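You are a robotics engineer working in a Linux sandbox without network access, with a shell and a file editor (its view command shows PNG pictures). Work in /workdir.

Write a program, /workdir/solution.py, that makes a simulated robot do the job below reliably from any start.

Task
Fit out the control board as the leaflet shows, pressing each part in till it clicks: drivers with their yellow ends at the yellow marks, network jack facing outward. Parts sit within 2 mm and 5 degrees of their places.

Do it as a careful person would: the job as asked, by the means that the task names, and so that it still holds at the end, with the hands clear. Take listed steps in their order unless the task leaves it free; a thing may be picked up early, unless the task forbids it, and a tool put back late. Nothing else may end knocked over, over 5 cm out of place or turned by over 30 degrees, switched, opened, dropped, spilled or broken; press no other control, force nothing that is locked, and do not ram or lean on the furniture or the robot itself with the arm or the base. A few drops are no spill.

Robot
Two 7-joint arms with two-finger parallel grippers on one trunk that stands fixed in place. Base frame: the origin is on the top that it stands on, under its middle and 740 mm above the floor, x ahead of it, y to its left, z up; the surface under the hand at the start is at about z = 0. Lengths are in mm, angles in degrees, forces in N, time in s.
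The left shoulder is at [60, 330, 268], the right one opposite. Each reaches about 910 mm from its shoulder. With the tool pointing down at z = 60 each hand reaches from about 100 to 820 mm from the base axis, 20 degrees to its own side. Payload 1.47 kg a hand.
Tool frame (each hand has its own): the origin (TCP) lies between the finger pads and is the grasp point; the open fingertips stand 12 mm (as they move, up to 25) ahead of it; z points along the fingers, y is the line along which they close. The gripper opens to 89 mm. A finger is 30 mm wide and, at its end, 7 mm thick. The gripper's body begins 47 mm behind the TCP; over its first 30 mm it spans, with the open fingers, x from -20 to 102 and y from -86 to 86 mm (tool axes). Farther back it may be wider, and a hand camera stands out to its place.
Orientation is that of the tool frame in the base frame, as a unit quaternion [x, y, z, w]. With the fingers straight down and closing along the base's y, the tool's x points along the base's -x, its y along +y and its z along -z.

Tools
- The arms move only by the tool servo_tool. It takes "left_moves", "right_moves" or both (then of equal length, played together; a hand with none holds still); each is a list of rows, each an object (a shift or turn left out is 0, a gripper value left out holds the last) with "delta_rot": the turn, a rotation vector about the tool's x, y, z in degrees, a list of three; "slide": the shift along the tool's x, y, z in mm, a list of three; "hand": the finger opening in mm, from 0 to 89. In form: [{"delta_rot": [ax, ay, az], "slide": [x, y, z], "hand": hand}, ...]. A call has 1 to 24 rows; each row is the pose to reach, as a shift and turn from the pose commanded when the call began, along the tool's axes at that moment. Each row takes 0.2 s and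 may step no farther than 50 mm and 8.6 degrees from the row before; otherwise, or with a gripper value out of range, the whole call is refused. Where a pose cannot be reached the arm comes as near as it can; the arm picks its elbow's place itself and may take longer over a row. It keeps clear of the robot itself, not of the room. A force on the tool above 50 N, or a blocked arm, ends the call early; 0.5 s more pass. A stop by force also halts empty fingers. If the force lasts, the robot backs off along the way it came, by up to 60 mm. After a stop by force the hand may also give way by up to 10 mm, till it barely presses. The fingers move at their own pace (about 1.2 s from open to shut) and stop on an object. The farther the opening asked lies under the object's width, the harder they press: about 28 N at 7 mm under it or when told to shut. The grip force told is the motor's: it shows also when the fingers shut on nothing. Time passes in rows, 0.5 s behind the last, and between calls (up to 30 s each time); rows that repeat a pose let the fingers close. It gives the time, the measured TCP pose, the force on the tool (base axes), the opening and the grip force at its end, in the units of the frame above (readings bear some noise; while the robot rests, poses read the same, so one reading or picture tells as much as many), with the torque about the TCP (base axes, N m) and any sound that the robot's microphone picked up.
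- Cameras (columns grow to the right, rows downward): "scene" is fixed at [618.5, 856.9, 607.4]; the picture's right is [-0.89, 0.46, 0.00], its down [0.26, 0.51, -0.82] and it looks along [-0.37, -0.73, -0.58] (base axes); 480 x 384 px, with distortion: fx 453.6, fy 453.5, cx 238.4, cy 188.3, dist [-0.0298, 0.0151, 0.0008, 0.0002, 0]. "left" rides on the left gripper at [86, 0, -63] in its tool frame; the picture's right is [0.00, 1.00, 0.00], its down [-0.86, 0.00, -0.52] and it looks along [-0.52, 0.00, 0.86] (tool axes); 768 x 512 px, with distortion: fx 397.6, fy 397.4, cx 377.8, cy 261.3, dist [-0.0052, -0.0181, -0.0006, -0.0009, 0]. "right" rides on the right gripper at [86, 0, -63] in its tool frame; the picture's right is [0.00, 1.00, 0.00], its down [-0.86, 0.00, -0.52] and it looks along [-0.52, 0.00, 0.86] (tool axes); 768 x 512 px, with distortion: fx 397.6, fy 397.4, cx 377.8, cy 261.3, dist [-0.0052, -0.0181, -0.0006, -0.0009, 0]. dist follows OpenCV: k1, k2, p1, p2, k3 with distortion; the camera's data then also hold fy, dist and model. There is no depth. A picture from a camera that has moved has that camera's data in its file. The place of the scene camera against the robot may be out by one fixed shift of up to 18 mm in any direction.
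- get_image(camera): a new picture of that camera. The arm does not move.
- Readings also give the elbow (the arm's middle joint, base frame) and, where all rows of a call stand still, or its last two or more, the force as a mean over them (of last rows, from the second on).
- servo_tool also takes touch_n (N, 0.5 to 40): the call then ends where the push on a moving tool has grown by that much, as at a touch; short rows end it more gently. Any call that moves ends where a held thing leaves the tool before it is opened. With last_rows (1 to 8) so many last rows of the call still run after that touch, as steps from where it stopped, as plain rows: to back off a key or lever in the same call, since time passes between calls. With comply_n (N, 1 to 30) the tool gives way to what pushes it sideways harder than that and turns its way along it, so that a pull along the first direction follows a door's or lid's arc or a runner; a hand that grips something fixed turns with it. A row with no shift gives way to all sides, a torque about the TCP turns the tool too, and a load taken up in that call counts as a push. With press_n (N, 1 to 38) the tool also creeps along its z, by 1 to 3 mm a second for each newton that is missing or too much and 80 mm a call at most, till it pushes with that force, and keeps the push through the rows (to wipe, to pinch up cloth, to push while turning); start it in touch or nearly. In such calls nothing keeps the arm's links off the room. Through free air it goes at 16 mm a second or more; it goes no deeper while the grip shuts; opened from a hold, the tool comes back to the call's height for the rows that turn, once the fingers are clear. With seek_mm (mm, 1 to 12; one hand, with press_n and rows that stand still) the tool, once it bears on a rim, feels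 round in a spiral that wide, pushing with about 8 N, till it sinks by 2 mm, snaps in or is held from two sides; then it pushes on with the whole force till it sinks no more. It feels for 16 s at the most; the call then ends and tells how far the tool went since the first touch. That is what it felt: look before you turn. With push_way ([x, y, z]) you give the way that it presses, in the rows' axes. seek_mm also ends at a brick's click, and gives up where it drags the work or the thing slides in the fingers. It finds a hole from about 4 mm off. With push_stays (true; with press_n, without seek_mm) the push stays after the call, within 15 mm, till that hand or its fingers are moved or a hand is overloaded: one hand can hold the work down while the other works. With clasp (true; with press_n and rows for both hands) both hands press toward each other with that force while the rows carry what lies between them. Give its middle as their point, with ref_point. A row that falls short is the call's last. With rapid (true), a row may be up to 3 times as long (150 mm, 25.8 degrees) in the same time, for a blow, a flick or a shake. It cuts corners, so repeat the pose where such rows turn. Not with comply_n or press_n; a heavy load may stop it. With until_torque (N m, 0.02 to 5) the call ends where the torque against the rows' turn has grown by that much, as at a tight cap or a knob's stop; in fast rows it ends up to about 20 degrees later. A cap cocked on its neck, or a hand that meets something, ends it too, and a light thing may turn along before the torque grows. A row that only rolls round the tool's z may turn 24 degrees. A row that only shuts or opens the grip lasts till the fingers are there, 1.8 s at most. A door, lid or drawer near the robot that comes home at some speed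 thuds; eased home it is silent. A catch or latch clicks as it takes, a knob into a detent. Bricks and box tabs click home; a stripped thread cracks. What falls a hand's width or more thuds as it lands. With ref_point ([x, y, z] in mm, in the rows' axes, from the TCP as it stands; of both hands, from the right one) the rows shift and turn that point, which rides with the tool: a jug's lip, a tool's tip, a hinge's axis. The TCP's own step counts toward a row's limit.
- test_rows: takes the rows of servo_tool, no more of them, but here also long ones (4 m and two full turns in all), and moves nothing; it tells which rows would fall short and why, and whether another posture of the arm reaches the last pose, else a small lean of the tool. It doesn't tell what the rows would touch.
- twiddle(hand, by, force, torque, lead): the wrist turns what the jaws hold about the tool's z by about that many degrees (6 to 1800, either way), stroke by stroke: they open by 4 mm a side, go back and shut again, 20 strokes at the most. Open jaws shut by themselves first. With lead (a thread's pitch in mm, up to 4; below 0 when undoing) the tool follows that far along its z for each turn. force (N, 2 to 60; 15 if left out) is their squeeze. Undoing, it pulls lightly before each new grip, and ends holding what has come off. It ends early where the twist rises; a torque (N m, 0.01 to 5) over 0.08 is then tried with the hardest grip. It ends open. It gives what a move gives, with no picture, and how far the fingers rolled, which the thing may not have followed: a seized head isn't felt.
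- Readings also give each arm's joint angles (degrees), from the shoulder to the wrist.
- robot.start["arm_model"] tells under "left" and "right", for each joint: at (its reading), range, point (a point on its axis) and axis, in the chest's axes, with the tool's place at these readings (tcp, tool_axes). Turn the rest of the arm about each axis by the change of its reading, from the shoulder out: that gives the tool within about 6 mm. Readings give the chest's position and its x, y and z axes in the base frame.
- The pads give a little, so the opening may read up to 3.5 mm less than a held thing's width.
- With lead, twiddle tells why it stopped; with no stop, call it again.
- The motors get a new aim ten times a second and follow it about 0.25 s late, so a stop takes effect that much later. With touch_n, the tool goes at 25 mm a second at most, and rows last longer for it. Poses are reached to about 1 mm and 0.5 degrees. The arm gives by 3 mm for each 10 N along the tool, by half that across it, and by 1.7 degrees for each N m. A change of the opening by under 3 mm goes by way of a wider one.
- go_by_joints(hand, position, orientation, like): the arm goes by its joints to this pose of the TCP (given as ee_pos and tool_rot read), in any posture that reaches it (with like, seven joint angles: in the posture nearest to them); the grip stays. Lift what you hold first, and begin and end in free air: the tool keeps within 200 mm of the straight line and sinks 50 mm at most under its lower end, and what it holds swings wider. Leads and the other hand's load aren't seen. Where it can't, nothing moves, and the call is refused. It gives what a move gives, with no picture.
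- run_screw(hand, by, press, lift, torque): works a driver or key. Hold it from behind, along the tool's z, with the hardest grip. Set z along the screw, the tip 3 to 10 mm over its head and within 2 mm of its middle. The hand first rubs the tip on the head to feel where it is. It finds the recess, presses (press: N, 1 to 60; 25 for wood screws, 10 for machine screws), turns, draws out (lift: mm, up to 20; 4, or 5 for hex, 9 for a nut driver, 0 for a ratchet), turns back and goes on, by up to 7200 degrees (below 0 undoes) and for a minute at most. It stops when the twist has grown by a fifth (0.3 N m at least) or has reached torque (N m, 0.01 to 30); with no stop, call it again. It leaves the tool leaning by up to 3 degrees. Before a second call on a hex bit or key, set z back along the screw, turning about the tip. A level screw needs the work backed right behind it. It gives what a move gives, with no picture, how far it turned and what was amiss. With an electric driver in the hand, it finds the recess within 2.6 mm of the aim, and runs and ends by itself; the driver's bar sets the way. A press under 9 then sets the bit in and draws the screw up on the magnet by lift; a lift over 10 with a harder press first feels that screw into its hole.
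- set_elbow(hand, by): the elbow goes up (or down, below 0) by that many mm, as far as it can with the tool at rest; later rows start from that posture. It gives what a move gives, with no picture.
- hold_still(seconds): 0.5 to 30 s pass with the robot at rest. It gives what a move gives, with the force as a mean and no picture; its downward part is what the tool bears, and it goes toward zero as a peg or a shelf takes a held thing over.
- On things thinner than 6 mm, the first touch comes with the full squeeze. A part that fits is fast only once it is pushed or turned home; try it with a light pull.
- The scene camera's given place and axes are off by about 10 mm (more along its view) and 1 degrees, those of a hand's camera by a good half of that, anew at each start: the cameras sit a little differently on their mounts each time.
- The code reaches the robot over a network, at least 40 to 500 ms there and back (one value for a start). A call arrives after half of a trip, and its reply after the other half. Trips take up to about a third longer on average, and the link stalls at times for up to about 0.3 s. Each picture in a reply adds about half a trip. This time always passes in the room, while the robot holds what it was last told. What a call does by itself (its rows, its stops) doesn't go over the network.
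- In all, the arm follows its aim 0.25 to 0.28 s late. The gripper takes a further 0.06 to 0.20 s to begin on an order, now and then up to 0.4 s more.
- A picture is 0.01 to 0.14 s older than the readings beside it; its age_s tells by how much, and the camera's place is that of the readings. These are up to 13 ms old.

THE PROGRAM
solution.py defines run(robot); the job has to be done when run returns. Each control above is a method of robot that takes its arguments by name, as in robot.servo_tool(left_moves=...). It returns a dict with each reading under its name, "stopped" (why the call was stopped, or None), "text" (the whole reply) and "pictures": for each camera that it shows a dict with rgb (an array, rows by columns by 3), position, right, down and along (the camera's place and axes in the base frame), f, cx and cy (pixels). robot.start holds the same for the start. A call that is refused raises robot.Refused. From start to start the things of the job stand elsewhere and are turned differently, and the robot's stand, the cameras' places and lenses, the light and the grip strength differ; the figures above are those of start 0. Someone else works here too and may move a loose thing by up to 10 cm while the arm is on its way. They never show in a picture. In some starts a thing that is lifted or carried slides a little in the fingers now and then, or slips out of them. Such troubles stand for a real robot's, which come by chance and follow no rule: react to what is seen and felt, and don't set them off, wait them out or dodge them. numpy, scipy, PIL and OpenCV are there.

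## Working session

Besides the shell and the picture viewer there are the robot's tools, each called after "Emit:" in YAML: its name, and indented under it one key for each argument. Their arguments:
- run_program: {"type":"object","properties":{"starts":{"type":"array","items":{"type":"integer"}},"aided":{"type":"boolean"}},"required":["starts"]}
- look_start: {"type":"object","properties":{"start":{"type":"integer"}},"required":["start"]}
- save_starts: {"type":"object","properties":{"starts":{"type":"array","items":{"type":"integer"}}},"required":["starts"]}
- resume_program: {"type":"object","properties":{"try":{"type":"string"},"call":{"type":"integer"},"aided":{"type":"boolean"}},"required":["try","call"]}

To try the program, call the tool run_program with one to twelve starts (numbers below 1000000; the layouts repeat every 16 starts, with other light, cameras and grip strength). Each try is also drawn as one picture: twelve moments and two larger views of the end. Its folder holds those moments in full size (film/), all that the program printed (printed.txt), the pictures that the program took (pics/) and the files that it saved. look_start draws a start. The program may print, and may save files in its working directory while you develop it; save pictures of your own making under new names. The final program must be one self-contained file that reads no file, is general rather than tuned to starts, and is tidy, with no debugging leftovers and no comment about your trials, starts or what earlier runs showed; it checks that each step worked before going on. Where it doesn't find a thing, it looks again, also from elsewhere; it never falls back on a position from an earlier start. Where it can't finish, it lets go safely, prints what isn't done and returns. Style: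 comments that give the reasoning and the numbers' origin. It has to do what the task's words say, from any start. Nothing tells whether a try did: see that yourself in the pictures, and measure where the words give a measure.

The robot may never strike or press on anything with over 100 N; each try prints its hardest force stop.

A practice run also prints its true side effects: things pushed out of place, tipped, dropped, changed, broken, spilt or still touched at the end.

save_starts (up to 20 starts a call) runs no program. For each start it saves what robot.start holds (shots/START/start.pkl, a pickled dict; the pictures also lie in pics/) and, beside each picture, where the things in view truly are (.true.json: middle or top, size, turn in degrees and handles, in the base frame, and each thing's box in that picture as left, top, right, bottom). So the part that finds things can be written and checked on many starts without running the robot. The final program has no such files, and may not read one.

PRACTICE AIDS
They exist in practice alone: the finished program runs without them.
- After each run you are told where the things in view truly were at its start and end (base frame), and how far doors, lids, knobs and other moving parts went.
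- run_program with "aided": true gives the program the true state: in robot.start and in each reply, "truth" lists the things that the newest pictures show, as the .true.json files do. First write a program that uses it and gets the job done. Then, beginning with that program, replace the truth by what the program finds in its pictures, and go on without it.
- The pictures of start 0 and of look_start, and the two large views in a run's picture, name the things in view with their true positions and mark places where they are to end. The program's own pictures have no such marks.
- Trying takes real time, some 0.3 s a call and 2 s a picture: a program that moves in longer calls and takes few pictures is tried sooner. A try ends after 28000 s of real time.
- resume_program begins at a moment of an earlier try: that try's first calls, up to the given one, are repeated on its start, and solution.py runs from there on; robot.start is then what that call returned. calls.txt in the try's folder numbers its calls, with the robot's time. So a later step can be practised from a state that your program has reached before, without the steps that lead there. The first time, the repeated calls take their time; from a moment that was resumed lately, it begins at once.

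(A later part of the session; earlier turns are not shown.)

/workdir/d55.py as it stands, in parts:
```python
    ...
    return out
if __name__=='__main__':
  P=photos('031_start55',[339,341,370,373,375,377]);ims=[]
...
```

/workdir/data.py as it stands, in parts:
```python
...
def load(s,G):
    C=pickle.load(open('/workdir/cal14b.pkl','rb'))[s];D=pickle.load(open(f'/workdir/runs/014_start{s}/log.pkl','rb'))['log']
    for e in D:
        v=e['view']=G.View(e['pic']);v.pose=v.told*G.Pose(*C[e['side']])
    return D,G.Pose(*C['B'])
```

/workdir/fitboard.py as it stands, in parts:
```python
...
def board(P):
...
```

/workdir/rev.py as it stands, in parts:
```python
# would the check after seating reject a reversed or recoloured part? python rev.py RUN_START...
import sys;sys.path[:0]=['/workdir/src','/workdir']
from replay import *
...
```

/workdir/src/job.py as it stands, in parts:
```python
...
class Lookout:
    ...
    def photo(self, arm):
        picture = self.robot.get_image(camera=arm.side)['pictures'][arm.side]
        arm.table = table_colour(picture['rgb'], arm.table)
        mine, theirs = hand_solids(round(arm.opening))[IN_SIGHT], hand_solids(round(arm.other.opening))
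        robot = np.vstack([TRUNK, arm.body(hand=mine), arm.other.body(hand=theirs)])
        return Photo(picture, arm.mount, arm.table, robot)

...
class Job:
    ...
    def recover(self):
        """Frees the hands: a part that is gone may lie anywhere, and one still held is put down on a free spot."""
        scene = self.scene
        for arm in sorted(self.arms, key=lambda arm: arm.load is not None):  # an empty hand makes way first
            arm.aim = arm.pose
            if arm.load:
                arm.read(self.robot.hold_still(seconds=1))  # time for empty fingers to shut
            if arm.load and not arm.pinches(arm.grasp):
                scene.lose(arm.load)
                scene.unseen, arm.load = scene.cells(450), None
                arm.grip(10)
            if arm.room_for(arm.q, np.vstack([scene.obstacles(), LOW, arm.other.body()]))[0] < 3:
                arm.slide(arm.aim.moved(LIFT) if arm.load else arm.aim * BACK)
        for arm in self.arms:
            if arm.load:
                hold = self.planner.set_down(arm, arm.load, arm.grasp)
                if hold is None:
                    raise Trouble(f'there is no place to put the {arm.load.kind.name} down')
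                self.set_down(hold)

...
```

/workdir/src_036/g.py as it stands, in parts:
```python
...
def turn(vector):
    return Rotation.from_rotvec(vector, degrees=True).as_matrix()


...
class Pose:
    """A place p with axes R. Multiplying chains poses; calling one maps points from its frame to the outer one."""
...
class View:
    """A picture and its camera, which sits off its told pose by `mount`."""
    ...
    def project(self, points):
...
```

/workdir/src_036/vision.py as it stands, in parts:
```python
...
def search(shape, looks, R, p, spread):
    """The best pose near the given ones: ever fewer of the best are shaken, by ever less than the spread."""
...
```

View /workdir/runs/036_start87/film.png

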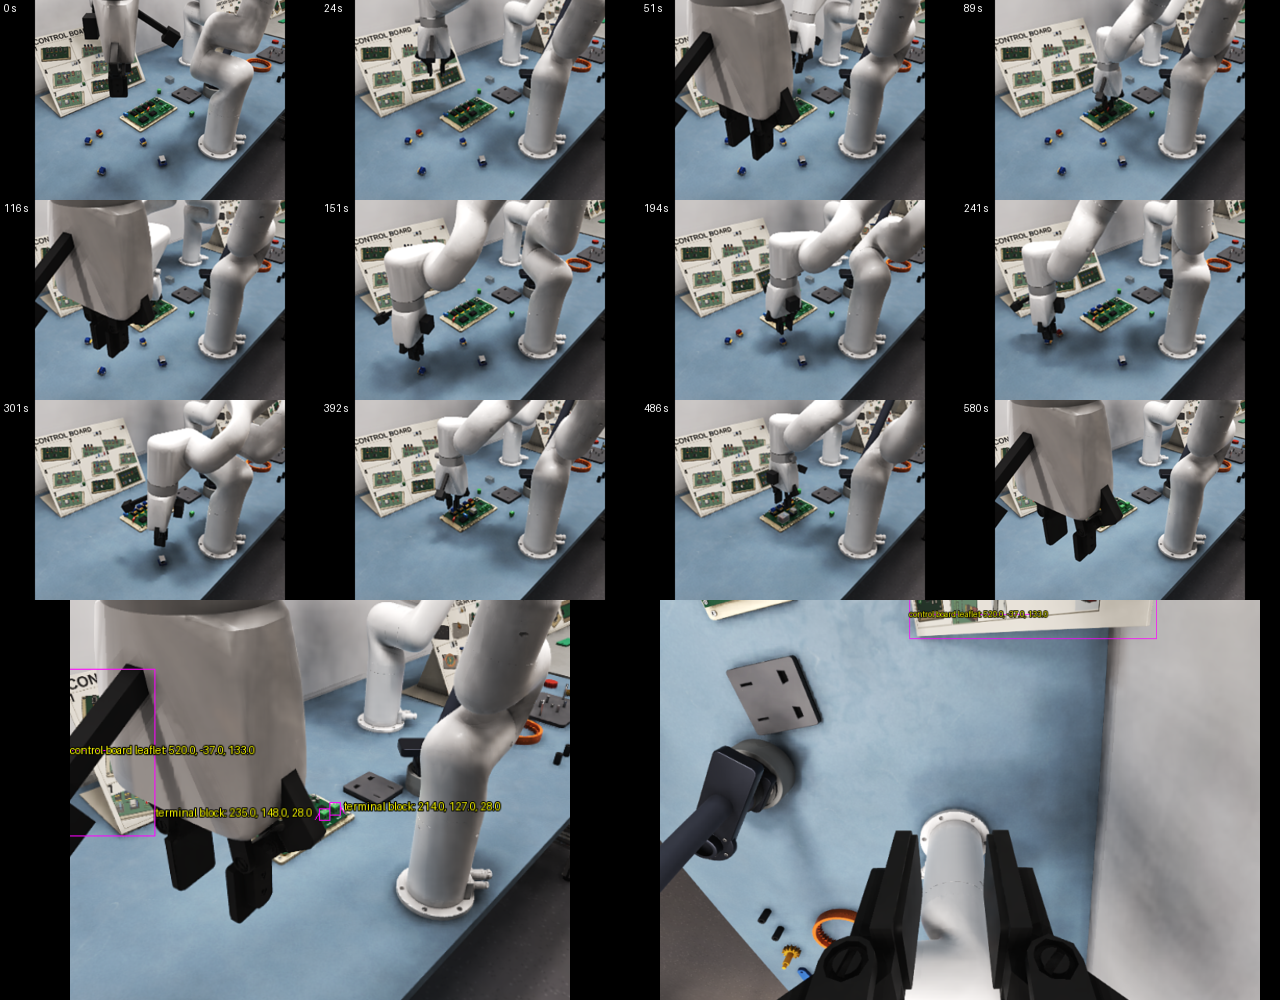

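```bash
cd /workdir && ls runs/036_start87/pics | tail -4; cat runs/036_start87/pics/$(ls runs/036_start87/pics | grep json | tail -1) | head -c 600; cat > endpic.py <<'EOF'
# python endpic.py RUN start... : the last photo of each try, rectified onto the level of the parts' tops
import sys,glob,json;sys.path[:0]=['/workdir/src']
from g import *
def top_view(f,board,z=36,s=2.6):
    d=json.load(open(f.replace('.png','.json')));d['rgb']=cv2.imread(f);v=View(d)
    x,y=np.meshgrid(np.arange(-112,112,1/s),np.arange(72,-72,-1/s));P=board(np.dstack([x,y,np.full_like(x,z)]))
    return cv2.remap(d['rgb'],v.project(P).astype(np.float32),None,cv2.INTER_CUBIC)
def board_of(n):return Pose([282.8,148.8,0] if n%16 in(5,7,11,13) else [353.5,219.5,0],turn([0,0,-135]))
def pics(run,n):return sorted(glob.glob(f'runs/{run}_start{n}/pics/*.png'),key=lambda f:int(f.split('/')[-1].split('_')[0]))
if __name__=='__main__':
    T=[]
    for n in map(int,sys.argv[2:]):
        im=top_view(pics(sys.argv[1],n)[-1],board_of(n),30);cv2.putText(im,str(n),(5,24),0,.8,(0,255,255),2);T.append(im)
    T+=[T[0]*0]*(-len(T)%3);cv2.imwrite('v/a.png',np.vstack([np.hstack(T[k:k+3]) for k in range(0,len(T),3)]))
EOF
python endpic.py 036 76 77 78 79 80 81 82 83 84 85 86 87
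```

```text
374_right.json
374_right.png
376_right.json
376_right.png
{"position": [192.3, 57.9, 227.3], "right": [-0.7071, 0.7071, 0.0012], "down": [0.6055, 0.6047, 0.5174], "along": [0.3651, 0.3665, -0.8558], "f": 397.6, "cx": 377.8, "cy": 261.3, "fy": 397.4, "dist": [-0.0052, -0.0181, -0.0006, -0.0009, 0], "model": "radial", "age_s": 0.033}
```

View /workdir/v/a.png

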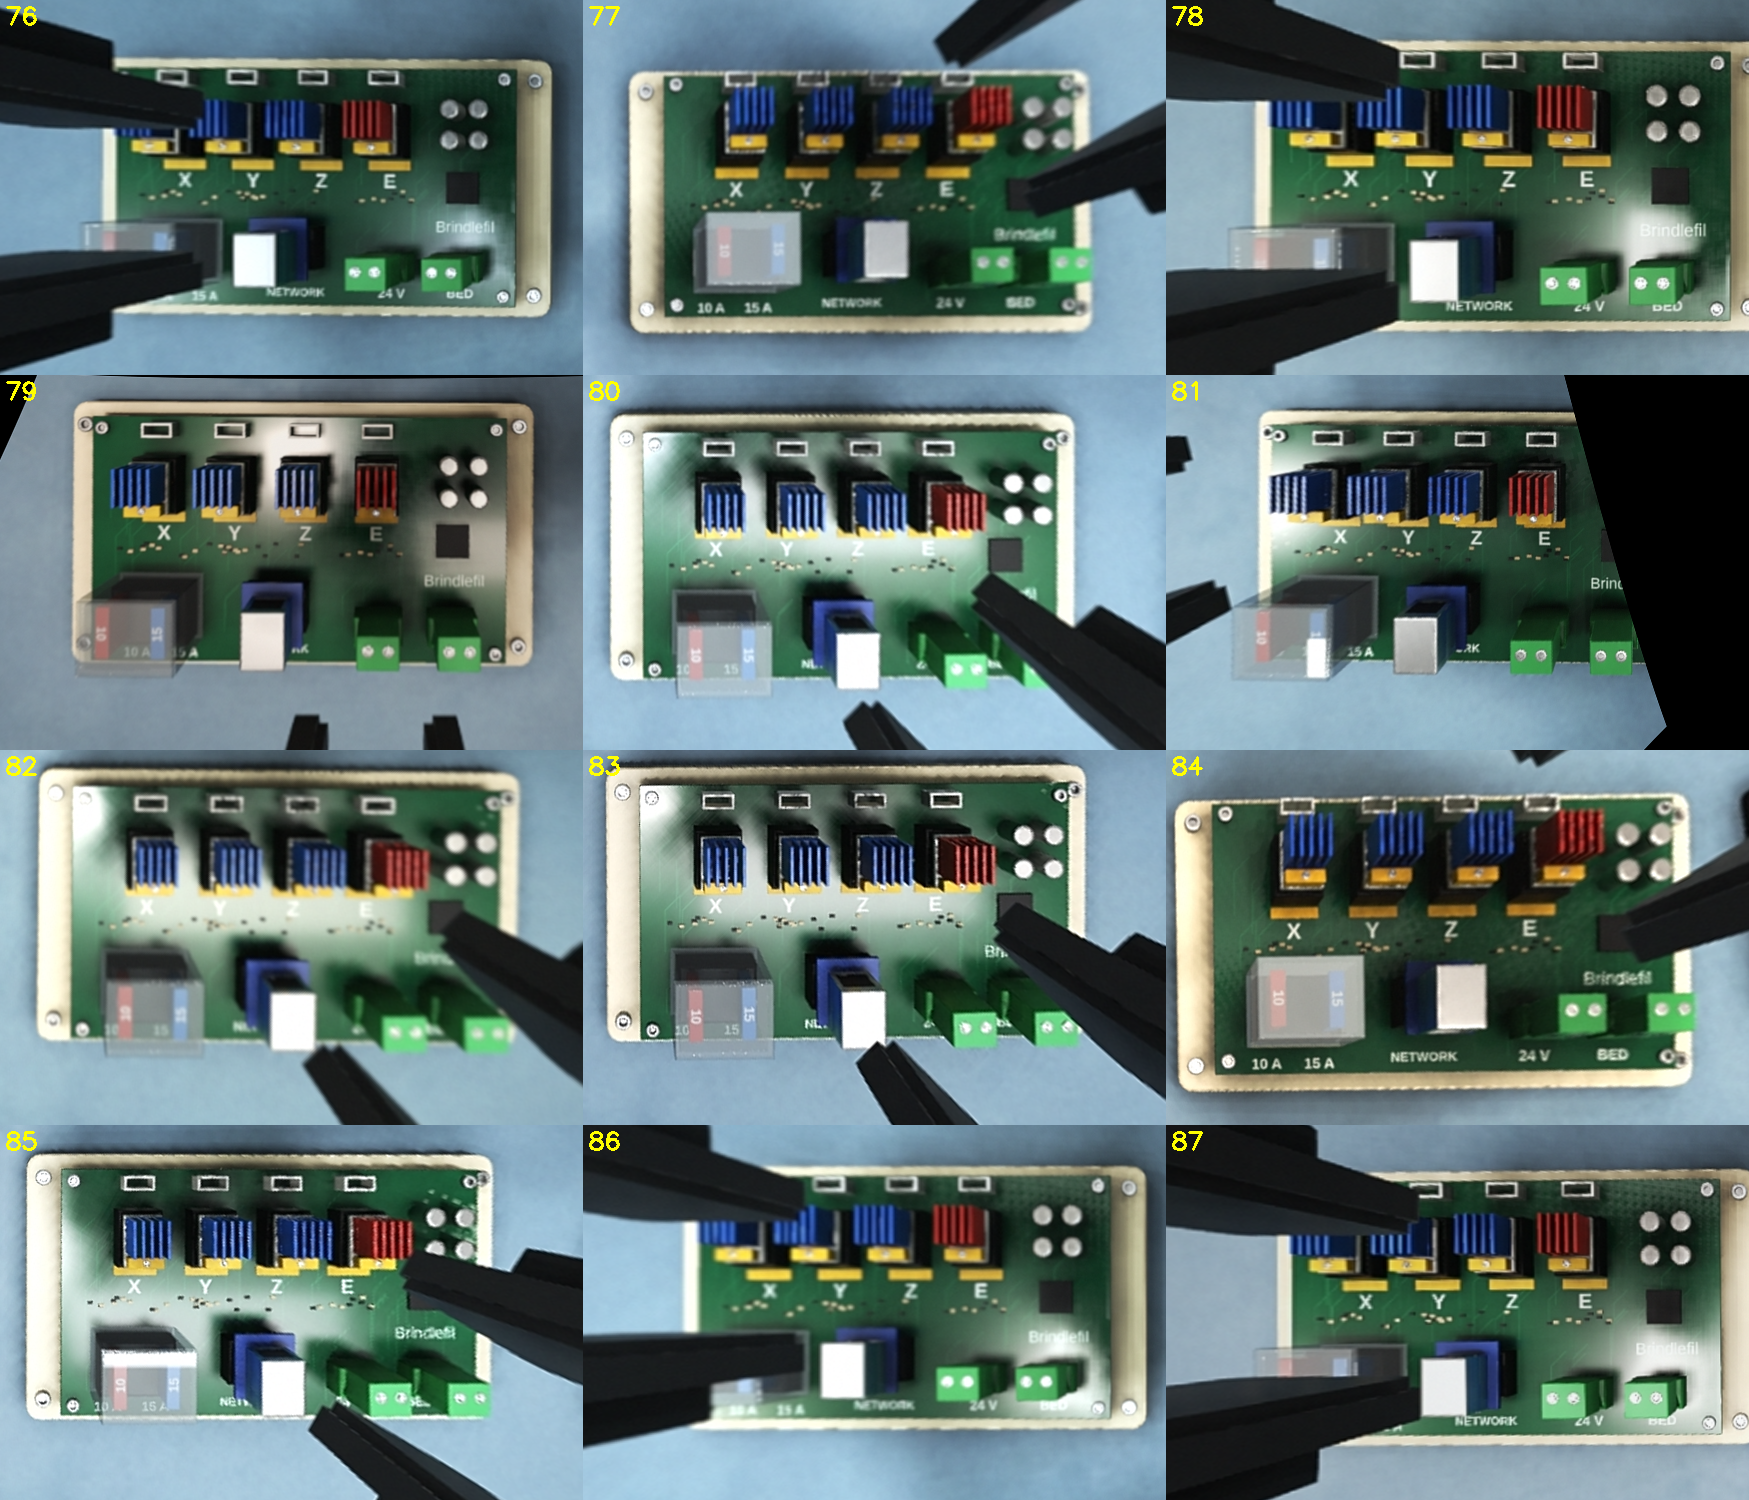

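```bash
cd /workdir && grep -H hold_still runs/036_start*/calls.txt | sed 's#runs/036_start##; s#/calls.txt##' && cat > hs.py <<'EOF'
# python hs.py RUN : for each hold_still, the photo before it and the two after it
import sys,glob,re,cv2,numpy as np
from endpic import pics
rows=[]
for f in sorted(glob.glob(f'runs/{sys.argv[1]}_start*/calls.txt')):
    n=int(re.search(r'start(\d+)',f)[1]);C=[l.split() for l in open(f) if l[0].isdigit()];P=pics(sys.argv[1],n)[3:]
    k=0
    for i,c in enumerate(C):
        k+=c[3]=='get_image'
        if c[3]=='hold_still':
            print(n,c[0],' '.join(x[3][0]+'%.1f'%(float(x[1])-float(y[1])) for y,x in zip(C[i-9:i+5],C[i-8:i+6])))
            T=[cv2.resize(cv2.imread(P[j]),(384,256),interpolation=cv2.INTER_AREA) for j in (k-2,k-1,k,k+1)]
            cv2.putText(T[0],f'{n} #{c[0]}',(5,22),0,.7,(0,255,255),2);rows.append(np.hstack(T))
for a in range(0,len(rows),4):cv2.imwrite(f'v/hs{a//4}.png',np.vstack(rows[a:a+4]))
EOF
python hs.py 036
```

```text
77:107 165.1 s hold_still
77:280 452.8 s hold_still
77:449 711.3 s hold_still
78:108 167.2 s hold_still
78:179 273.9 s hold_still
80:73 130.1 s hold_still
84:378 621.9 s hold_still
85:321 542.6 s hold_still
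77 107 s1.1 s1.0 s1.1 s2.1 s1.5 s1.6 s1.1 g3.4 h1.7 s1.2 g1.1 g0.2 g1.6 g0.2
77 280 s1.0 s1.1 s1.1 s1.7 s1.6 s1.1 g3.4 g2.3 h1.7 s1.1 g1.5 g0.2 g2.3 g0.1
77 449 s1.1 s1.1 s1.0 s1.1 s1.5 s1.6 s1.1 g2.3 h1.7 s1.3 g1.1 g0.1 g1.9 g0.1
78 108 s1.2 s1.0 s2.2 s1.6 s1.5 s1.0 s0.8 g3.6 h1.6 s1.0 g1.0 g0.1 g1.1 g0.1
78 179 s1.0 s1.0 s1.6 s1.6 s1.0 g4.6 g0.1 s2.7 h1.6 s1.0 s1.0 g1.0 g0.0 g1.4
80 73 s1.1 s2.1 s1.0 s1.7 s1.6 s1.1 s1.0 g3.0 h1.6 s1.3 g2.0 g0.1 g1.6 g0.1
84 378 s1.5 s1.6 s1.1 g2.5 g0.2 g3.5 g0.2 g0.2 h2.0 g2.7 g1.9 g0.1 s3.1 s1.5
85 321 s1.5 s1.1 s2.2 s1.1 s2.0 s1.7 s1.1 g1.1 h1.7 s1.4 g1.2 g0.2 g3.2 g0.3
```

View /workdir/v/hs0.png

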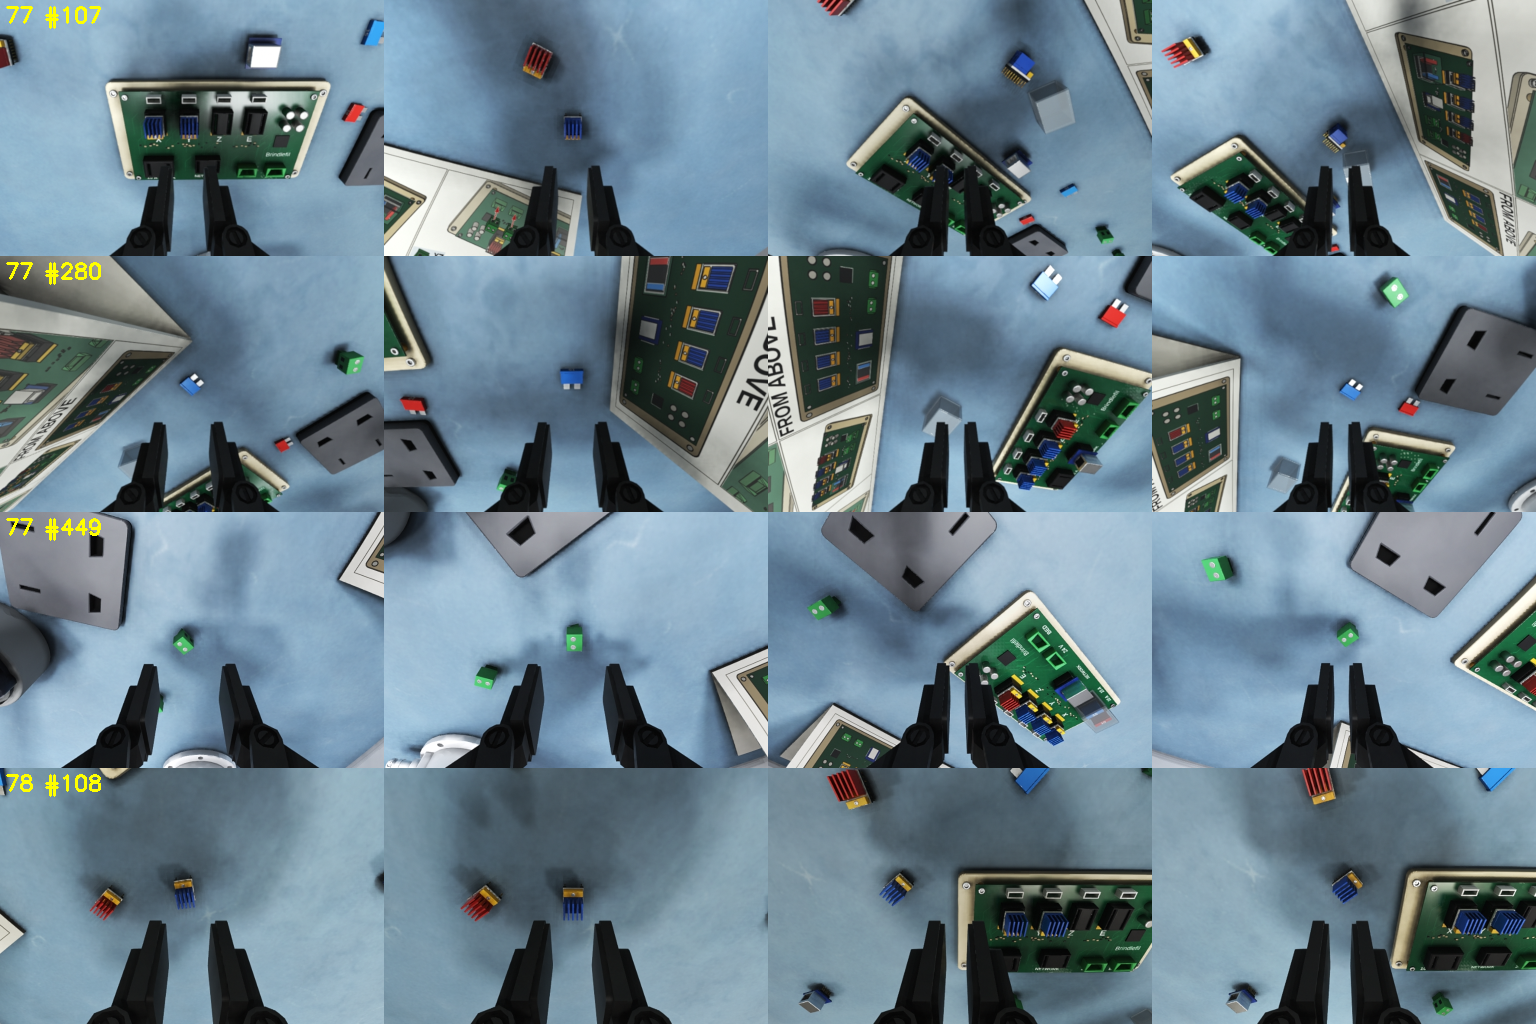

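View /workdir/v/hs1.png

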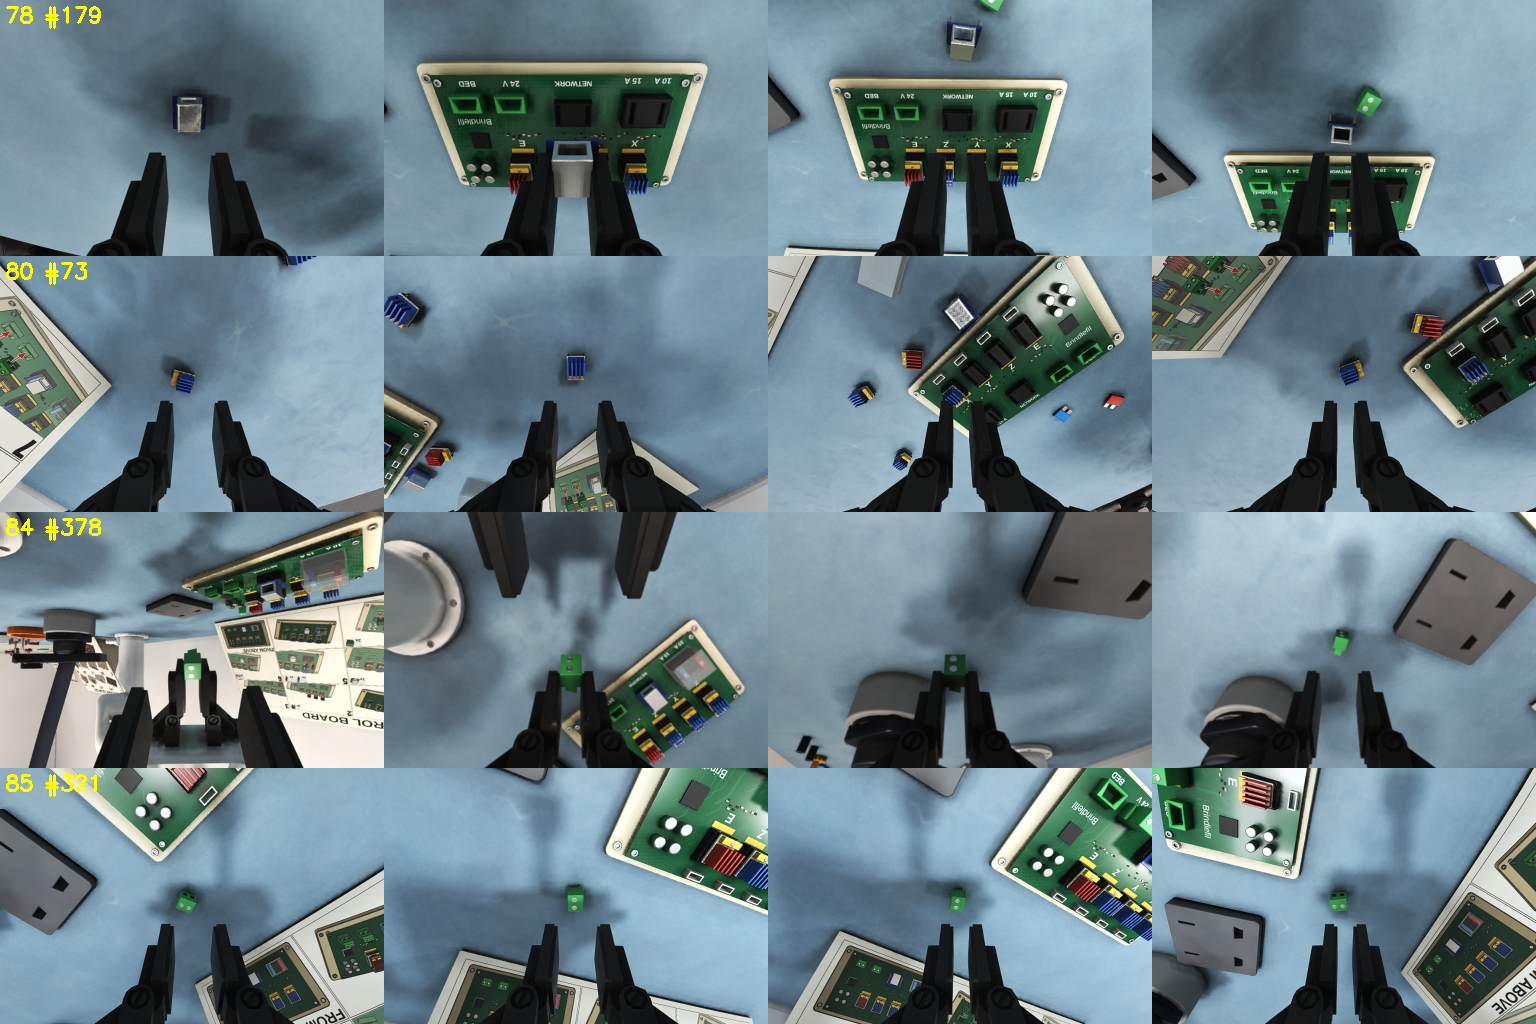

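```bash
cd /workdir && cp solution.py final_036.py; md5sum solution.py
```

```text
b6c182eec25a316398ff207585da8d3d  solution.py
```

Emit:
run_program:
  starts: [88,89,90,91,92,93,94,95,96,97,98,99]

```text
start 88: the program ran to its end; ended at 575 s after 357 calls; force stops 0; side effects: none; picture: runs/037_start88/film.png
truly, at the start (base frame, mm): blue motor driver middle [453.0, 488.0, 11.0], turned -58.0 degrees; blue motor driver middle [354.0, 363.0, 11.0], turned -99.0 degrees; blue motor driver middle [683.0, 360.0, 11.0], turned -7.0 degrees; red motor driver middle [579.0, 259.0, 11.0], turned 51.0 degrees; network module middle [479.0, 239.0, 12.0], turned -66.0 degrees; red fuse middle [472.0, 340.0, 2.0], turned -120.0 degrees; fuse cover middle [209.0, 190.0, 13.0], turned -59.0 degrees; terminal block middle [321.0, 315.0, 11.0], turned 177.0 degrees; terminal block middle [338.0, 14.0, 11.0], turned -31.0 degrees; control board leaflet middle [565.0, 4.0, 133.0], turned -134.0 degrees; fuse rack middle [194.0, 88.0, 7.0], turned -135.0 degrees
truly, at the end (base frame, mm): blue motor driver middle [411.0, 243.0, 29.0], turned -135.0 degrees; blue motor driver middle [368.0, 200.0, 29.0], turned -135.0 degrees; blue motor driver middle [390.0, 221.0, 29.0], turned -135.0 degrees; red motor driver middle [347.0, 179.0, 29.0], turned -135.0 degrees; network module middle [341.0, 243.0, 29.0], turned -135.0 degrees; red fuse middle [382.0, 287.0, 28.0], turned 45.0 degrees; blue fuse middle [368.0, 273.0, 28.0], turned -135.0 degrees; fuse cover middle [375.0, 280.0, 29.0], turned -135.0 degrees; terminal block middle [305.0, 219.0, 28.0], turned -135.0 degrees; terminal block middle [284.0, 198.0, 28.0], turned -135.0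 degrees

start 89: the program ran to its end; ended at 662 s after 349 calls; force stops 0; side effects: none; picture: runs/037_start89/film.png
truly, at the start (base frame, mm): blue motor driver middle [442.0, 426.0, 11.0], turned -10.0 degrees; blue motor driver middle [514.0, 322.0, 11.0], turned -42.0 degrees; blue motor driver middle [341.0, 401.0, 11.0], turned -39.0 degrees; red motor driver middle [422.0, 377.0, 11.0], turned 86.0 degrees; network module middle [385.0, 436.0, 12.0], turned -63.0 degrees; red fuse middle [451.0, 129.0, 2.0], turned 9.0 degrees; blue fuse middle [415.0, 210.0, 18.0], turned -172.0 degrees; fuse cover middle [398.0, 96.0, 13.0], turned 48.0 degrees; terminal block middle [76.0, -2.0, 11.0], turned -30.0 degrees; terminal block middle [203.0, 269.0, 11.0], turned -21.0 degrees; control board leaflet middle [585.0, 21.0, 133.0], turned -136.0 degrees; fuse rack middle [194.0, 88.0, 7.0], turned -135.0 degrees
truly, at the end (base frame, mm): blue motor driver middle [411.0, 243.0, 29.0], turned -135.0 degrees; blue motor driver middle [368.0, 200.0, 29.0], turned -135.0 degrees; blue motor driver middle [390.0, 221.0, 29.0], turned -135.0 degrees; red motor driver middle [347.0, 179.0, 29.0], turned -135.0 degrees; network module middle [341.0, 243.0, 30.0], turned -135.0 degrees; red fuse middle [382.0, 287.0, 28.0], turned 45.0 degrees; blue fuse middle [368.0, 273.0, 29.0], turned -135.0 degrees; fuse cover middle [375.0, 280.0, 29.0], turned 46.0 degrees; terminal block middle [284.0, 198.0, 28.0], turned -135.0 degrees; terminal block middle [305.0, 219.0, 28.0], turned -135.0 degrees

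start 90: the program ran to its end; ended at 589 s after 395 calls; force stops 0; side effects: none; picture: runs/037_start90/film.png
truly, at the start (base frame, mm): blue motor driver middle [660.0, 323.0, 11.0], turned -11.0 degrees; blue motor driver middle [515.0, 193.0, 11.0], turned -87.0 degrees; blue motor driver middle [638.0, 237.0, 11.0], turned 128.0 degrees; red motor driver middle [529.0, 351.0, 11.0], turned 139.0 degrees; network module middle [527.0, 252.0, 12.0], turned -127.0 degrees; red fuse middle [234.0, 159.0, 9.0], turned -105.0 degrees; blue fuse middle [331.0, 108.0, 8.0], turned 118.0 degrees; fuse cover middle [293.0, 323.0, 13.0], turned 172.0 degrees; terminal block middle [133.0, 237.0, 11.0], turned 43.0 degrees; terminal block middle [422.0, 66.0, 11.0], turned 134.0 degrees; control board leaflet middle [516.0, -42.0, 133.0], turned -139.0 degrees; fuse rack middle [194.0, 88.0, 7.0], turned -135.0 degrees
truly, at the end (base frame, mm): blue motor driver middle [390.0, 221.0, 29.0], turned -135.0 degrees; blue motor driver middle [368.0, 200.0, 29.0], turned -135.0 degrees; blue motor driver middle [411.0, 243.0, 29.0], turned -135.0 degrees; red motor driver middle [347.0, 179.0, 29.0], turned -135.0 degrees; network module middle [341.0, 243.0, 29.0], turned -135.0 degrees; red fuse middle [382.0, 287.0, 28.0], turned -135.0 degrees; blue fuse middle [368.0, 273.0, 29.0], turned -135.0 degrees; fuse cover middle [375.0, 280.0, 29.0], turned -135.0 degrees; terminal block middle [284.0, 198.0, 28.0], turned -135.0 degrees; terminal block middle [305.0, 219.0, 28.0], turned -135.0 degrees; control board leaflet middle [516.0, -42.0, 133.0], turned -139.0 degrees

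start 91: the program ran to its end; ended at 497 s after 339 calls; force stops 0; side effects: none; picture: runs/037_start91/film.png
truly, at the start (base frame, mm): blue motor driver middle [402.0, 186.0, 11.0], turned 3.0 degrees; blue motor driver middle [315.0, 334.0, 11.0], turned 19.0 degrees; blue motor driver middle [419.0, 269.0, 11.0], turned 132.0 degrees; red motor driver middle [334.0, 85.0, 11.0], turned -89.0 degrees; network module middle [373.0, 123.0, 12.0], turned -55.0 degrees; red fuse middle [15.0, 159.0, 2.0], turned -179.0 degrees; blue fuse middle [168.0, -113.0, 2.0], turned 107.0 degrees; fuse cover middle [244.0, -79.0, 13.0], turned -82.0 degrees; terminal block middle [212.0, -38.0, 11.0], turned -134.0 degrees; terminal block middle [176.0, 207.0, 11.0], turned 106.0 degrees; control board leaflet middle [510.0, 31.0, 133.0], turned -134.0 degrees; fuse rack middle [124.0, 18.0, 7.0], turned -135.0 degrees
truly, at the end (base frame, mm): blue motor driver middle [298.0, 129.0, 29.0], turned -135.0 degrees; blue motor driver middle [319.0, 151.0, 29.0], turned -135.0 degrees; blue motor driver middle [340.0, 172.0, 29.0], turned -135.0 degrees; red motor driver middle [276.0, 108.0, 29.0], turned -135.0 degrees; network module middle [270.0, 172.0, 29.0], turned -135.0 degrees; red fuse middle [311.0, 217.0, 28.0], turned -135.0 degrees; blue fuse middle [297.0, 202.0, 28.0], turned -135.0 degrees; fuse cover middle [304.0, 209.0, 29.0], turned -135.0 degrees; terminal block middle [235.0, 148.0, 28.0], turned -135.0 degrees; terminal block middle [214.0, 127.0, 28.0], turned -135.0 degrees; control board leaflet middle [510.0, 31.0, 133.0], turned -134.0 degrees

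start 92: the program ran to its end; ended at 488 s after 343 calls; force stops 0; side effects: none; picture: runs/037_start92/film.png
truly, at the start (base frame, mm): blue motor driver middle [433.0, 381.0, 11.0], turned 40.0 degrees; blue motor driver middle [359.0, 466.0, 11.0], turned -64.0 degrees; blue motor driver middle [501.0, 449.0, 11.0], turned -64.0 degrees; red motor driver middle [557.0, 328.0, 11.0], turned 120.0 degrees; network module middle [516.0, 296.0, 12.0], turned 167.0 degrees; red fuse middle [356.0, 294.0, 18.0], turned -142.0 degrees; blue fuse middle [169.0, 189.0, 2.0], turned 70.0 degrees; fuse cover middle [207.0, -39.0, 13.0], turned -52.0 degrees; terminal block middle [429.0, 121.0, 11.0], turned 45.0 degrees; terminal block middle [272.0, 53.0, 11.0], turned -81.0 degrees; control board leaflet middle [539.0, -35.0, 133.0], turned -133.0 degrees; fuse rack middle [194.0, 88.0, 7.0], turned -135.0 degrees
truly, at the end (base frame, mm): blue motor driver middle [368.0, 200.0, 29.0], turned -134.0 degrees; blue motor driver middle [390.0, 221.0, 29.0], turned -135.0 degrees; blue motor driver middle [411.0, 243.0, 29.0], turned -135.0 degrees; red motor driver middle [347.0, 179.0, 29.0], turned -135.0 degrees; network module middle [341.0, 243.0, 30.0], turned -135.0 degrees; red fuse middle [382.0, 287.0, 29.0], turned 46.0 degrees; blue fuse middle [368.0, 272.0, 29.0], turned 43.0 degrees; fuse cover middle [375.0, 280.0, 29.0], turned 46.0 degrees; terminal block middle [305.0, 219.0, 28.0], turned -135.0 degrees; terminal block middle [284.0, 198.0, 28.0], turned -135.0 degrees; control board leaflet middle [539.0, -35.0, 133.0], turned -133.0 degrees

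start 93: the program ran to its end; ended at 577 s after 317 calls; force stops 0; side effects: none; picture: runs/037_start93/film.png
truly, at the start (base frame, mm): blue motor driver middle [498.0, 254.0, 11.0], turned 1.0 degrees; blue motor driver middle [273.0, 277.0, 11.0], turned -57.0 degrees; blue motor driver middle [534.0, 215.0, 11.0], turned 63.0 degrees; red motor driver middle [472.0, 217.0, 11.0], turned 36.0 degrees; network module middle [317.0, 67.0, 12.0], turned 135.0 degrees; red fuse middle [200.0, 31.0, 2.0], turned 36.0 degrees; blue fuse middle [260.0, -13.0, 2.0], turned 42.0 degrees; fuse cover middle [387.0, 49.0, 13.0], turned -154.0 degrees; terminal block middle [173.0, -88.0, 11.0], turned 101.0 degrees; terminal block middle [99.0, -147.0, 11.0], turned -10.0 degrees; control board leaflet middle [536.0, -31.0, 133.0], turned -136.0 degrees; fuse rack middle [124.0, 18.0, 7.0], turned -135.0 degrees
truly, at the end (base frame, mm): blue motor driver middle [319.0, 151.0, 29.0], turned -135.0 degrees; blue motor driver middle [340.0, 172.0, 29.0], turned -135.0 degrees; blue motor driver middle [298.0, 129.0, 29.0], turned -135.0 degrees; red motor driver middle [276.0, 108.0, 29.0], turned -135.0 degrees; network module middle [270.0, 172.0, 29.0], turned -135.0 degrees; red fuse middle [311.0, 217.0, 28.0], turned 45.0 degrees; blue fuse middle [297.0, 202.0, 28.0], turned -135.0 degrees; fuse cover middle [304.0, 209.0, 29.0], turned -135.0 degrees; terminal block middle [235.0, 148.0, 28.0], turned -135.0 degrees; terminal block middle [214.0, 127.0, 28.0], turned -135.0 degrees; control board leaflet middle [536.0, -31.0, 133.0], turned -136.0 degrees

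start 94: the program ran to its end; ended at 596 s after 390 calls; force stops 0; side effects: none; picture: runs/037_start94/film.png
truly, at the start (base frame, mm): blue motor driver middle [522.0, 440.0, 11.0], turned 9.0 degrees; blue motor driver middle [470.0, 325.0, 11.0], turned -66.0 degrees; blue motor driver middle [535.0, 334.0, 11.0], turned -147.0 degrees; red motor driver middle [558.0, 256.0, 11.0], turned -121.0 degrees; network module middle [472.0, 494.0, 12.0], turned 68.0 degrees; blue fuse middle [484.0, 168.0, 2.0], turned -174.0 degrees; fuse cover middle [108.0, 217.0, 13.0], turned 9.0 degrees; terminal block middle [428.0, 101.0, 11.0], turned 102.0 degrees; terminal block middle [293.0, 324.0, 11.0], turned 107.0 degrees; control board leaflet middle [537.0, -40.0, 133.0], turned -137.0 degrees; fuse rack middle [176.0, 108.0, 7.0], turned -112.0 degrees
truly, at the end (base frame, mm): blue motor driver middle [390.0, 221.0, 29.0], turned -135.0 degrees; blue motor driver middle [368.0, 200.0, 29.0], turned -135.0 degrees; blue motor driver middle [411.0, 243.0, 29.0], turned -135.0 degrees; red motor driver middle [347.0, 179.0, 29.0], turned -135.0 degrees; network module middle [341.0, 243.0, 30.0], turned -135.0 degrees; red fuse middle [382.0, 287.0, 29.0], turned 45.0 degrees; blue fuse middle [367.0, 273.0, 28.0], turned -135.0 degrees; fuse cover middle [375.0, 280.0, 29.0], turned 45.0 degrees; terminal block middle [305.0, 219.0, 28.0], turned -136.0 degrees; terminal block middle [284.0, 198.0, 28.0], turned -135.0 degrees; control board leaflet middle [537.0, -40.0, 133.0], turned -137.0 degrees

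start 95: the program ran to its end; ended at 472 s after 326 calls; force stops 0; side effects: none; picture: runs/037_start95/film.png
truly, at the start (base frame, mm): blue motor driver middle [629.0, 331.0, 11.0], turned -104.0 degrees; blue motor driver middle [374.0, 414.0, 11.0], turned 38.0 degrees; blue motor driver middle [529.0, 479.0, 11.0], turned 3.0 degrees; red motor driver middle [603.0, 274.0, 11.0], turned 123.0 degrees; network module middle [491.0, 210.0, 12.0], turned 48.0 degrees; red fuse middle [295.0, 162.0, 18.0], turned -28.0 degrees; blue fuse middle [238.0, 277.0, 2.0], turned 13.0 degrees; fuse cover middle [164.0, -89.0, 13.0], turned 46.0 degrees; terminal block middle [44.0, 98.0, 11.0], turned -83.0 degrees; terminal block middle [89.0, 44.0, 11.0], turned -71.0 degrees; control board leaflet middle [539.0, 15.0, 133.0], turned -132.0 degrees; fuse rack middle [194.0, 88.0, 7.0], turned -135.0 degrees
truly, at the end (base frame, mm): blue motor driver middle [368.0, 200.0, 29.0], turned -135.0 degrees; blue motor driver middle [390.0, 221.0, 29.0], turned -135.0 degrees; blue motor driver middle [411.0, 243.0, 29.0], turned -135.0 degrees; red motor driver middle [347.0, 179.0, 29.0], turned -135.0 degrees; network module middle [341.0, 243.0, 30.0], turned -135.0 degrees; red fuse middle [382.0, 287.0, 29.0], turned 45.0 degrees; blue fuse middle [368.0, 273.0, 28.0], turned 45.0 degrees; fuse cover middle [375.0, 280.0, 29.0], turned 45.0 degrees; terminal block middle [284.0, 198.0, 28.0], turned -135.0 degrees; terminal block middle [305.0, 219.0, 28.0], turned -135.0 degrees; control board leaflet middle [539.0, 15.0, 133.0], turned -132.0 degrees

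start 96: the program ran to its end; ended at 521 s after 341 calls; force stops 0; side effects: none; picture: runs/037_start96/film.png
truly, at the start (base frame, mm): blue motor driver middle [485.0, 362.0, 11.0], turned -51.0 degrees; blue motor driver middle [264.0, 372.0, 11.0], turned -111.0 degrees; blue motor driver middle [612.0, 310.0, 11.0], turned -2.0 degrees; red motor driver middle [453.0, 208.0, 11.0], turned 85.0 degrees; network module middle [405.0, 165.0, 12.0], turned 40.0 degrees; red fuse middle [218.0, 269.0, 2.0], turned -104.0 degrees; blue fuse middle [274.0, 286.0, 2.0], turned 57.0 degrees; fuse cover middle [466.0, 129.0, 13.0], turned 66.0 degrees; terminal block middle [72.0, 107.0, 11.0], turned -111.0 degrees; terminal block middle [323.0, 33.0, 11.0], turned 110.0 degrees; control board leaflet middle [564.0, 23.0, 133.0], turned -134.0 degrees; fuse rack middle [194.0, 88.0, 7.0], turned -135.0 degrees
truly, at the end (base frame, mm): blue motor driver middle [368.0, 200.0, 29.0], turned -135.0 degrees; blue motor driver middle [390.0, 221.0, 29.0], turned -135.0 degrees; blue motor driver middle [411.0, 243.0, 29.0], turned -135.0 degrees; red motor driver middle [347.0, 179.0, 29.0], turned -135.0 degrees; network module middle [341.0, 243.0, 30.0], turned -135.0 degrees; red fuse middle [382.0, 287.0, 29.0], turned -135.0 degrees; blue fuse middle [368.0, 273.0, 28.0], turned -135.0 degrees; fuse cover middle [375.0, 280.0, 29.0], turned 45.0 degrees; terminal block middle [284.0, 198.0, 28.0], turned -135.0 degrees; terminal block middle [305.0, 219.0, 28.0], turned -135.0 degrees

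start 97: the program ran to its end; ended at 598 s after 395 calls; force stops 0; side effects: none; picture: runs/037_start97/film.png
truly, at the start (base frame, mm): blue motor driver middle [452.0, 512.0, 11.0], turned 69.0 degrees; blue motor driver middle [414.0, 321.0, 11.0], turned 98.0 degrees; blue motor driver middle [578.0, 197.0, 11.0], turned -42.0 degrees; red motor driver middle [506.0, 330.0, 11.0], turned -149.0 degrees; network module middle [454.0, 113.0, 12.0], turned 101.0 degrees; red fuse middle [402.0, 60.0, 2.0], turned 98.0 degrees; blue fuse middle [407.0, 151.0, 2.0], turned -60.0 degrees; terminal block middle [221.0, 350.0, 11.0], turned -6.0 degrees; terminal block middle [528.0, 217.0, 11.0], turned -162.0 degrees; control board leaflet middle [572.0, 1.0, 133.0], turned -135.0 degrees; fuse rack middle [194.0, 88.0, 7.0], turned -135.0 degrees
truly, at the end (base frame, mm): blue motor driver middle [390.0, 221.0, 29.0], turned -135.0 degrees; blue motor driver middle [411.0, 243.0, 29.0], turned -135.0 degrees; blue motor driver middle [368.0, 200.0, 29.0], turned -135.0 degrees; red motor driver middle [347.0, 179.0, 29.0], turned -135.0 degrees; network module middle [341.0, 243.0, 29.0], turned -135.0 degrees; red fuse middle [382.0, 287.0, 29.0], turned -135.0 degrees; blue fuse middle [368.0, 273.0, 28.0], turned -135.0 degrees; fuse cover middle [375.0, 280.0, 29.0], turned -135.0 degrees; terminal block middle [305.0, 219.0, 28.0], turned -135.0 degrees; terminal block middle [284.0, 198.0, 28.0], turned -135.0 degrees

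start 98: the program ran to its end; ended at 945 s after 484 calls; force stops 0; side effects: none; picture: runs/037_start98/film.png
truly, at the start (base frame, mm): blue motor driver middle [279.0, 417.0, 11.0], turned 14.0 degrees; blue motor driver middle [558.0, 325.0, 11.0], turned -3.0 degrees; red motor driver middle [571.0, 269.0, 11.0], turned -169.0 degrees; network module middle [502.0, 390.0, 12.0], turned -35.0 degrees; red fuse middle [559.0, 206.0, 2.0], turned 173.0 degrees; blue fuse middle [423.0, 48.0, 2.0], turned -30.0 degrees; fuse cover middle [154.0, 239.0, 13.0], turned -47.0 degrees; terminal block middle [465.0, 151.0, 11.0], turned -20.0 degrees; terminal block middle [321.0, -4.0, 11.0], turned -155.0 degrees; control board leaflet middle [572.0, 1.0, 133.0], turned -135.0 degrees
truly, at the end (base frame, mm): blue motor driver middle [390.0, 221.0, 29.0], turned -135.0 degrees; blue motor driver middle [368.0, 200.0, 29.0], turned -135.0 degrees; blue motor driver middle [411.0, 243.0, 29.0], turned -135.0 degrees; red motor driver middle [347.0, 179.0, 29.0], turned -135.0 degrees; network module middle [341.0, 243.0, 29.0], turned -135.0 degrees; red fuse middle [381.0, 288.0, 28.0], turned -135.0 degrees; blue fuse middle [367.0, 273.0, 29.0], turned -135.0 degrees; fuse cover middle [375.0, 280.0, 29.0], turned -135.0 degrees; terminal block middle [305.0, 219.0, 28.0], turned -135.0 degrees; terminal block middle [284.0, 198.0, 28.0], turned -135.0 degrees

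start 99: the program ran to its end; ended at 574 s after 318 calls; force stops 0; side effects: none; picture: runs/037_start99/film.png
truly, at the start (base frame, mm): blue motor driver middle [454.0, 416.0, 11.0], turned -4.0 degrees; blue motor driver middle [502.0, 340.0, 11.0], turned 78.0 degrees; blue motor driver middle [485.0, 290.0, 11.0], turned -162.0 degrees; red motor driver middle [561.0, 287.0, 11.0], turned -13.0 degrees; network module middle [366.0, 547.0, 12.0], turned 71.0 degrees; red fuse middle [246.0, -103.0, 2.0], turned -67.0 degrees; blue fuse middle [390.0, 11.0, 2.0], turned -12.0 degrees; fuse cover middle [434.0, 92.0, 13.0], turned -67.0 degrees; terminal block middle [238.0, 268.0, 11.0], turned -99.0 degrees; terminal block middle [385.0, 117.0, 11.0], turned -35.0 degrees; control board leaflet middle [561.0, -27.0, 133.0], turned -135.0 degrees; fuse rack middle [194.0, 88.0, 7.0], turned -135.0 degrees
truly, at the end (base frame, mm): blue motor driver middle [411.0, 243.0, 29.0], turned -135.0 degrees; blue motor driver middle [390.0, 221.0, 29.0], turned -135.0 degrees; blue motor driver middle [368.0, 200.0, 29.0], turned -135.0 degrees; red motor driver middle [347.0, 179.0, 29.0], turned -135.0 degrees; network module middle [341.0, 243.0, 29.0], turned -135.0 degrees; red fuse middle [382.0, 287.0, 28.0], turned 45.0 degrees; blue fuse middle [368.0, 273.0, 28.0], turned -135.0 degrees; fuse cover middle [375.0, 280.0, 29.0], turned 45.0 degrees; terminal block middle [284.0, 198.0, 28.0], turned -135.0 degrees; terminal block middle [305.0, 219.0, 28.0], turned -135.0 degrees; control board leaflet middle [561.0, -27.0, 133.0], turned -135.0 degrees
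```

```bash
cd /workdir && wc -c runs/037_start*/printed.txt | tail -1 && rm -f v/hs?.png && python hs.py 037; for t in 036_start79 036_start82 036_start87 037_start98; do echo $t $(grep get_image runs/$t/calls.txt | tail -1); done; cat > probe.py <<'EOF'
import numpy as np
def run(robot):
    r=robot.hold_still(seconds=.5);seen={}
    side=min(('left','right'),key=lambda s:np.linalg.norm(np.array(r[s+'_ee_pos'])[:2]-[320,185]))
    for move in (None,[0,40,-30],[0,-45,0],[0,-40,0],[-40,40,0]):
        if move:robot.servo_tool(**{side+'_moves':[{'slide':(np.array(move)*k/2).tolist(),'hand':80} for k in (1,2,2)]})
        for cam in (side,'scene'):
            for t in robot.get_image(camera=cam)['truth']:
                if 'rack' not in t['name'] and 'leaflet' not in t['name']:seen[t['name'],tuple(t['centre'])]=(t['tilt'],t['yaw'])
    print('; '.join(f"{n.replace(' motor','')} {[int(x) for x in c]} tilt {v[0]} yaw {v[1]:.0f}" for (n,c),v in sorted(seen.items())))
EOF
```

```text
0 total
90 230 s1.1 s1.1 s1.0 s2.1 s1.0 s1.4 s1.6 s1.0 h1.6 s1.4 g1.1 g0.1 g1.2 g0.1
97 42 g0.1 s1.3 s2.1 s1.0 s1.5 s1.6 s1.0 g3.6 h1.6 s1.1 g1.1 g0.1 g4.0 g0.2
98 299 s1.4 s2.0 s1.6 s1.6 g4.0 g5.6 g0.5 s2.7 h2.0 s1.6 g1.6 g0.4 g2.1 g0.5
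98 387 g8.9 g0.4 s2.3 s2.5 s2.5 s2.0 s1.4 g1.2 h1.9 s1.6 g1.8 g0.5 g6.3 g1.6
036_start79 316 505.6 s get_image
036_start82 428 676.0 s get_image
036_start87 331 574.7 s get_image
037_start98 477 940.9 s get_image
```

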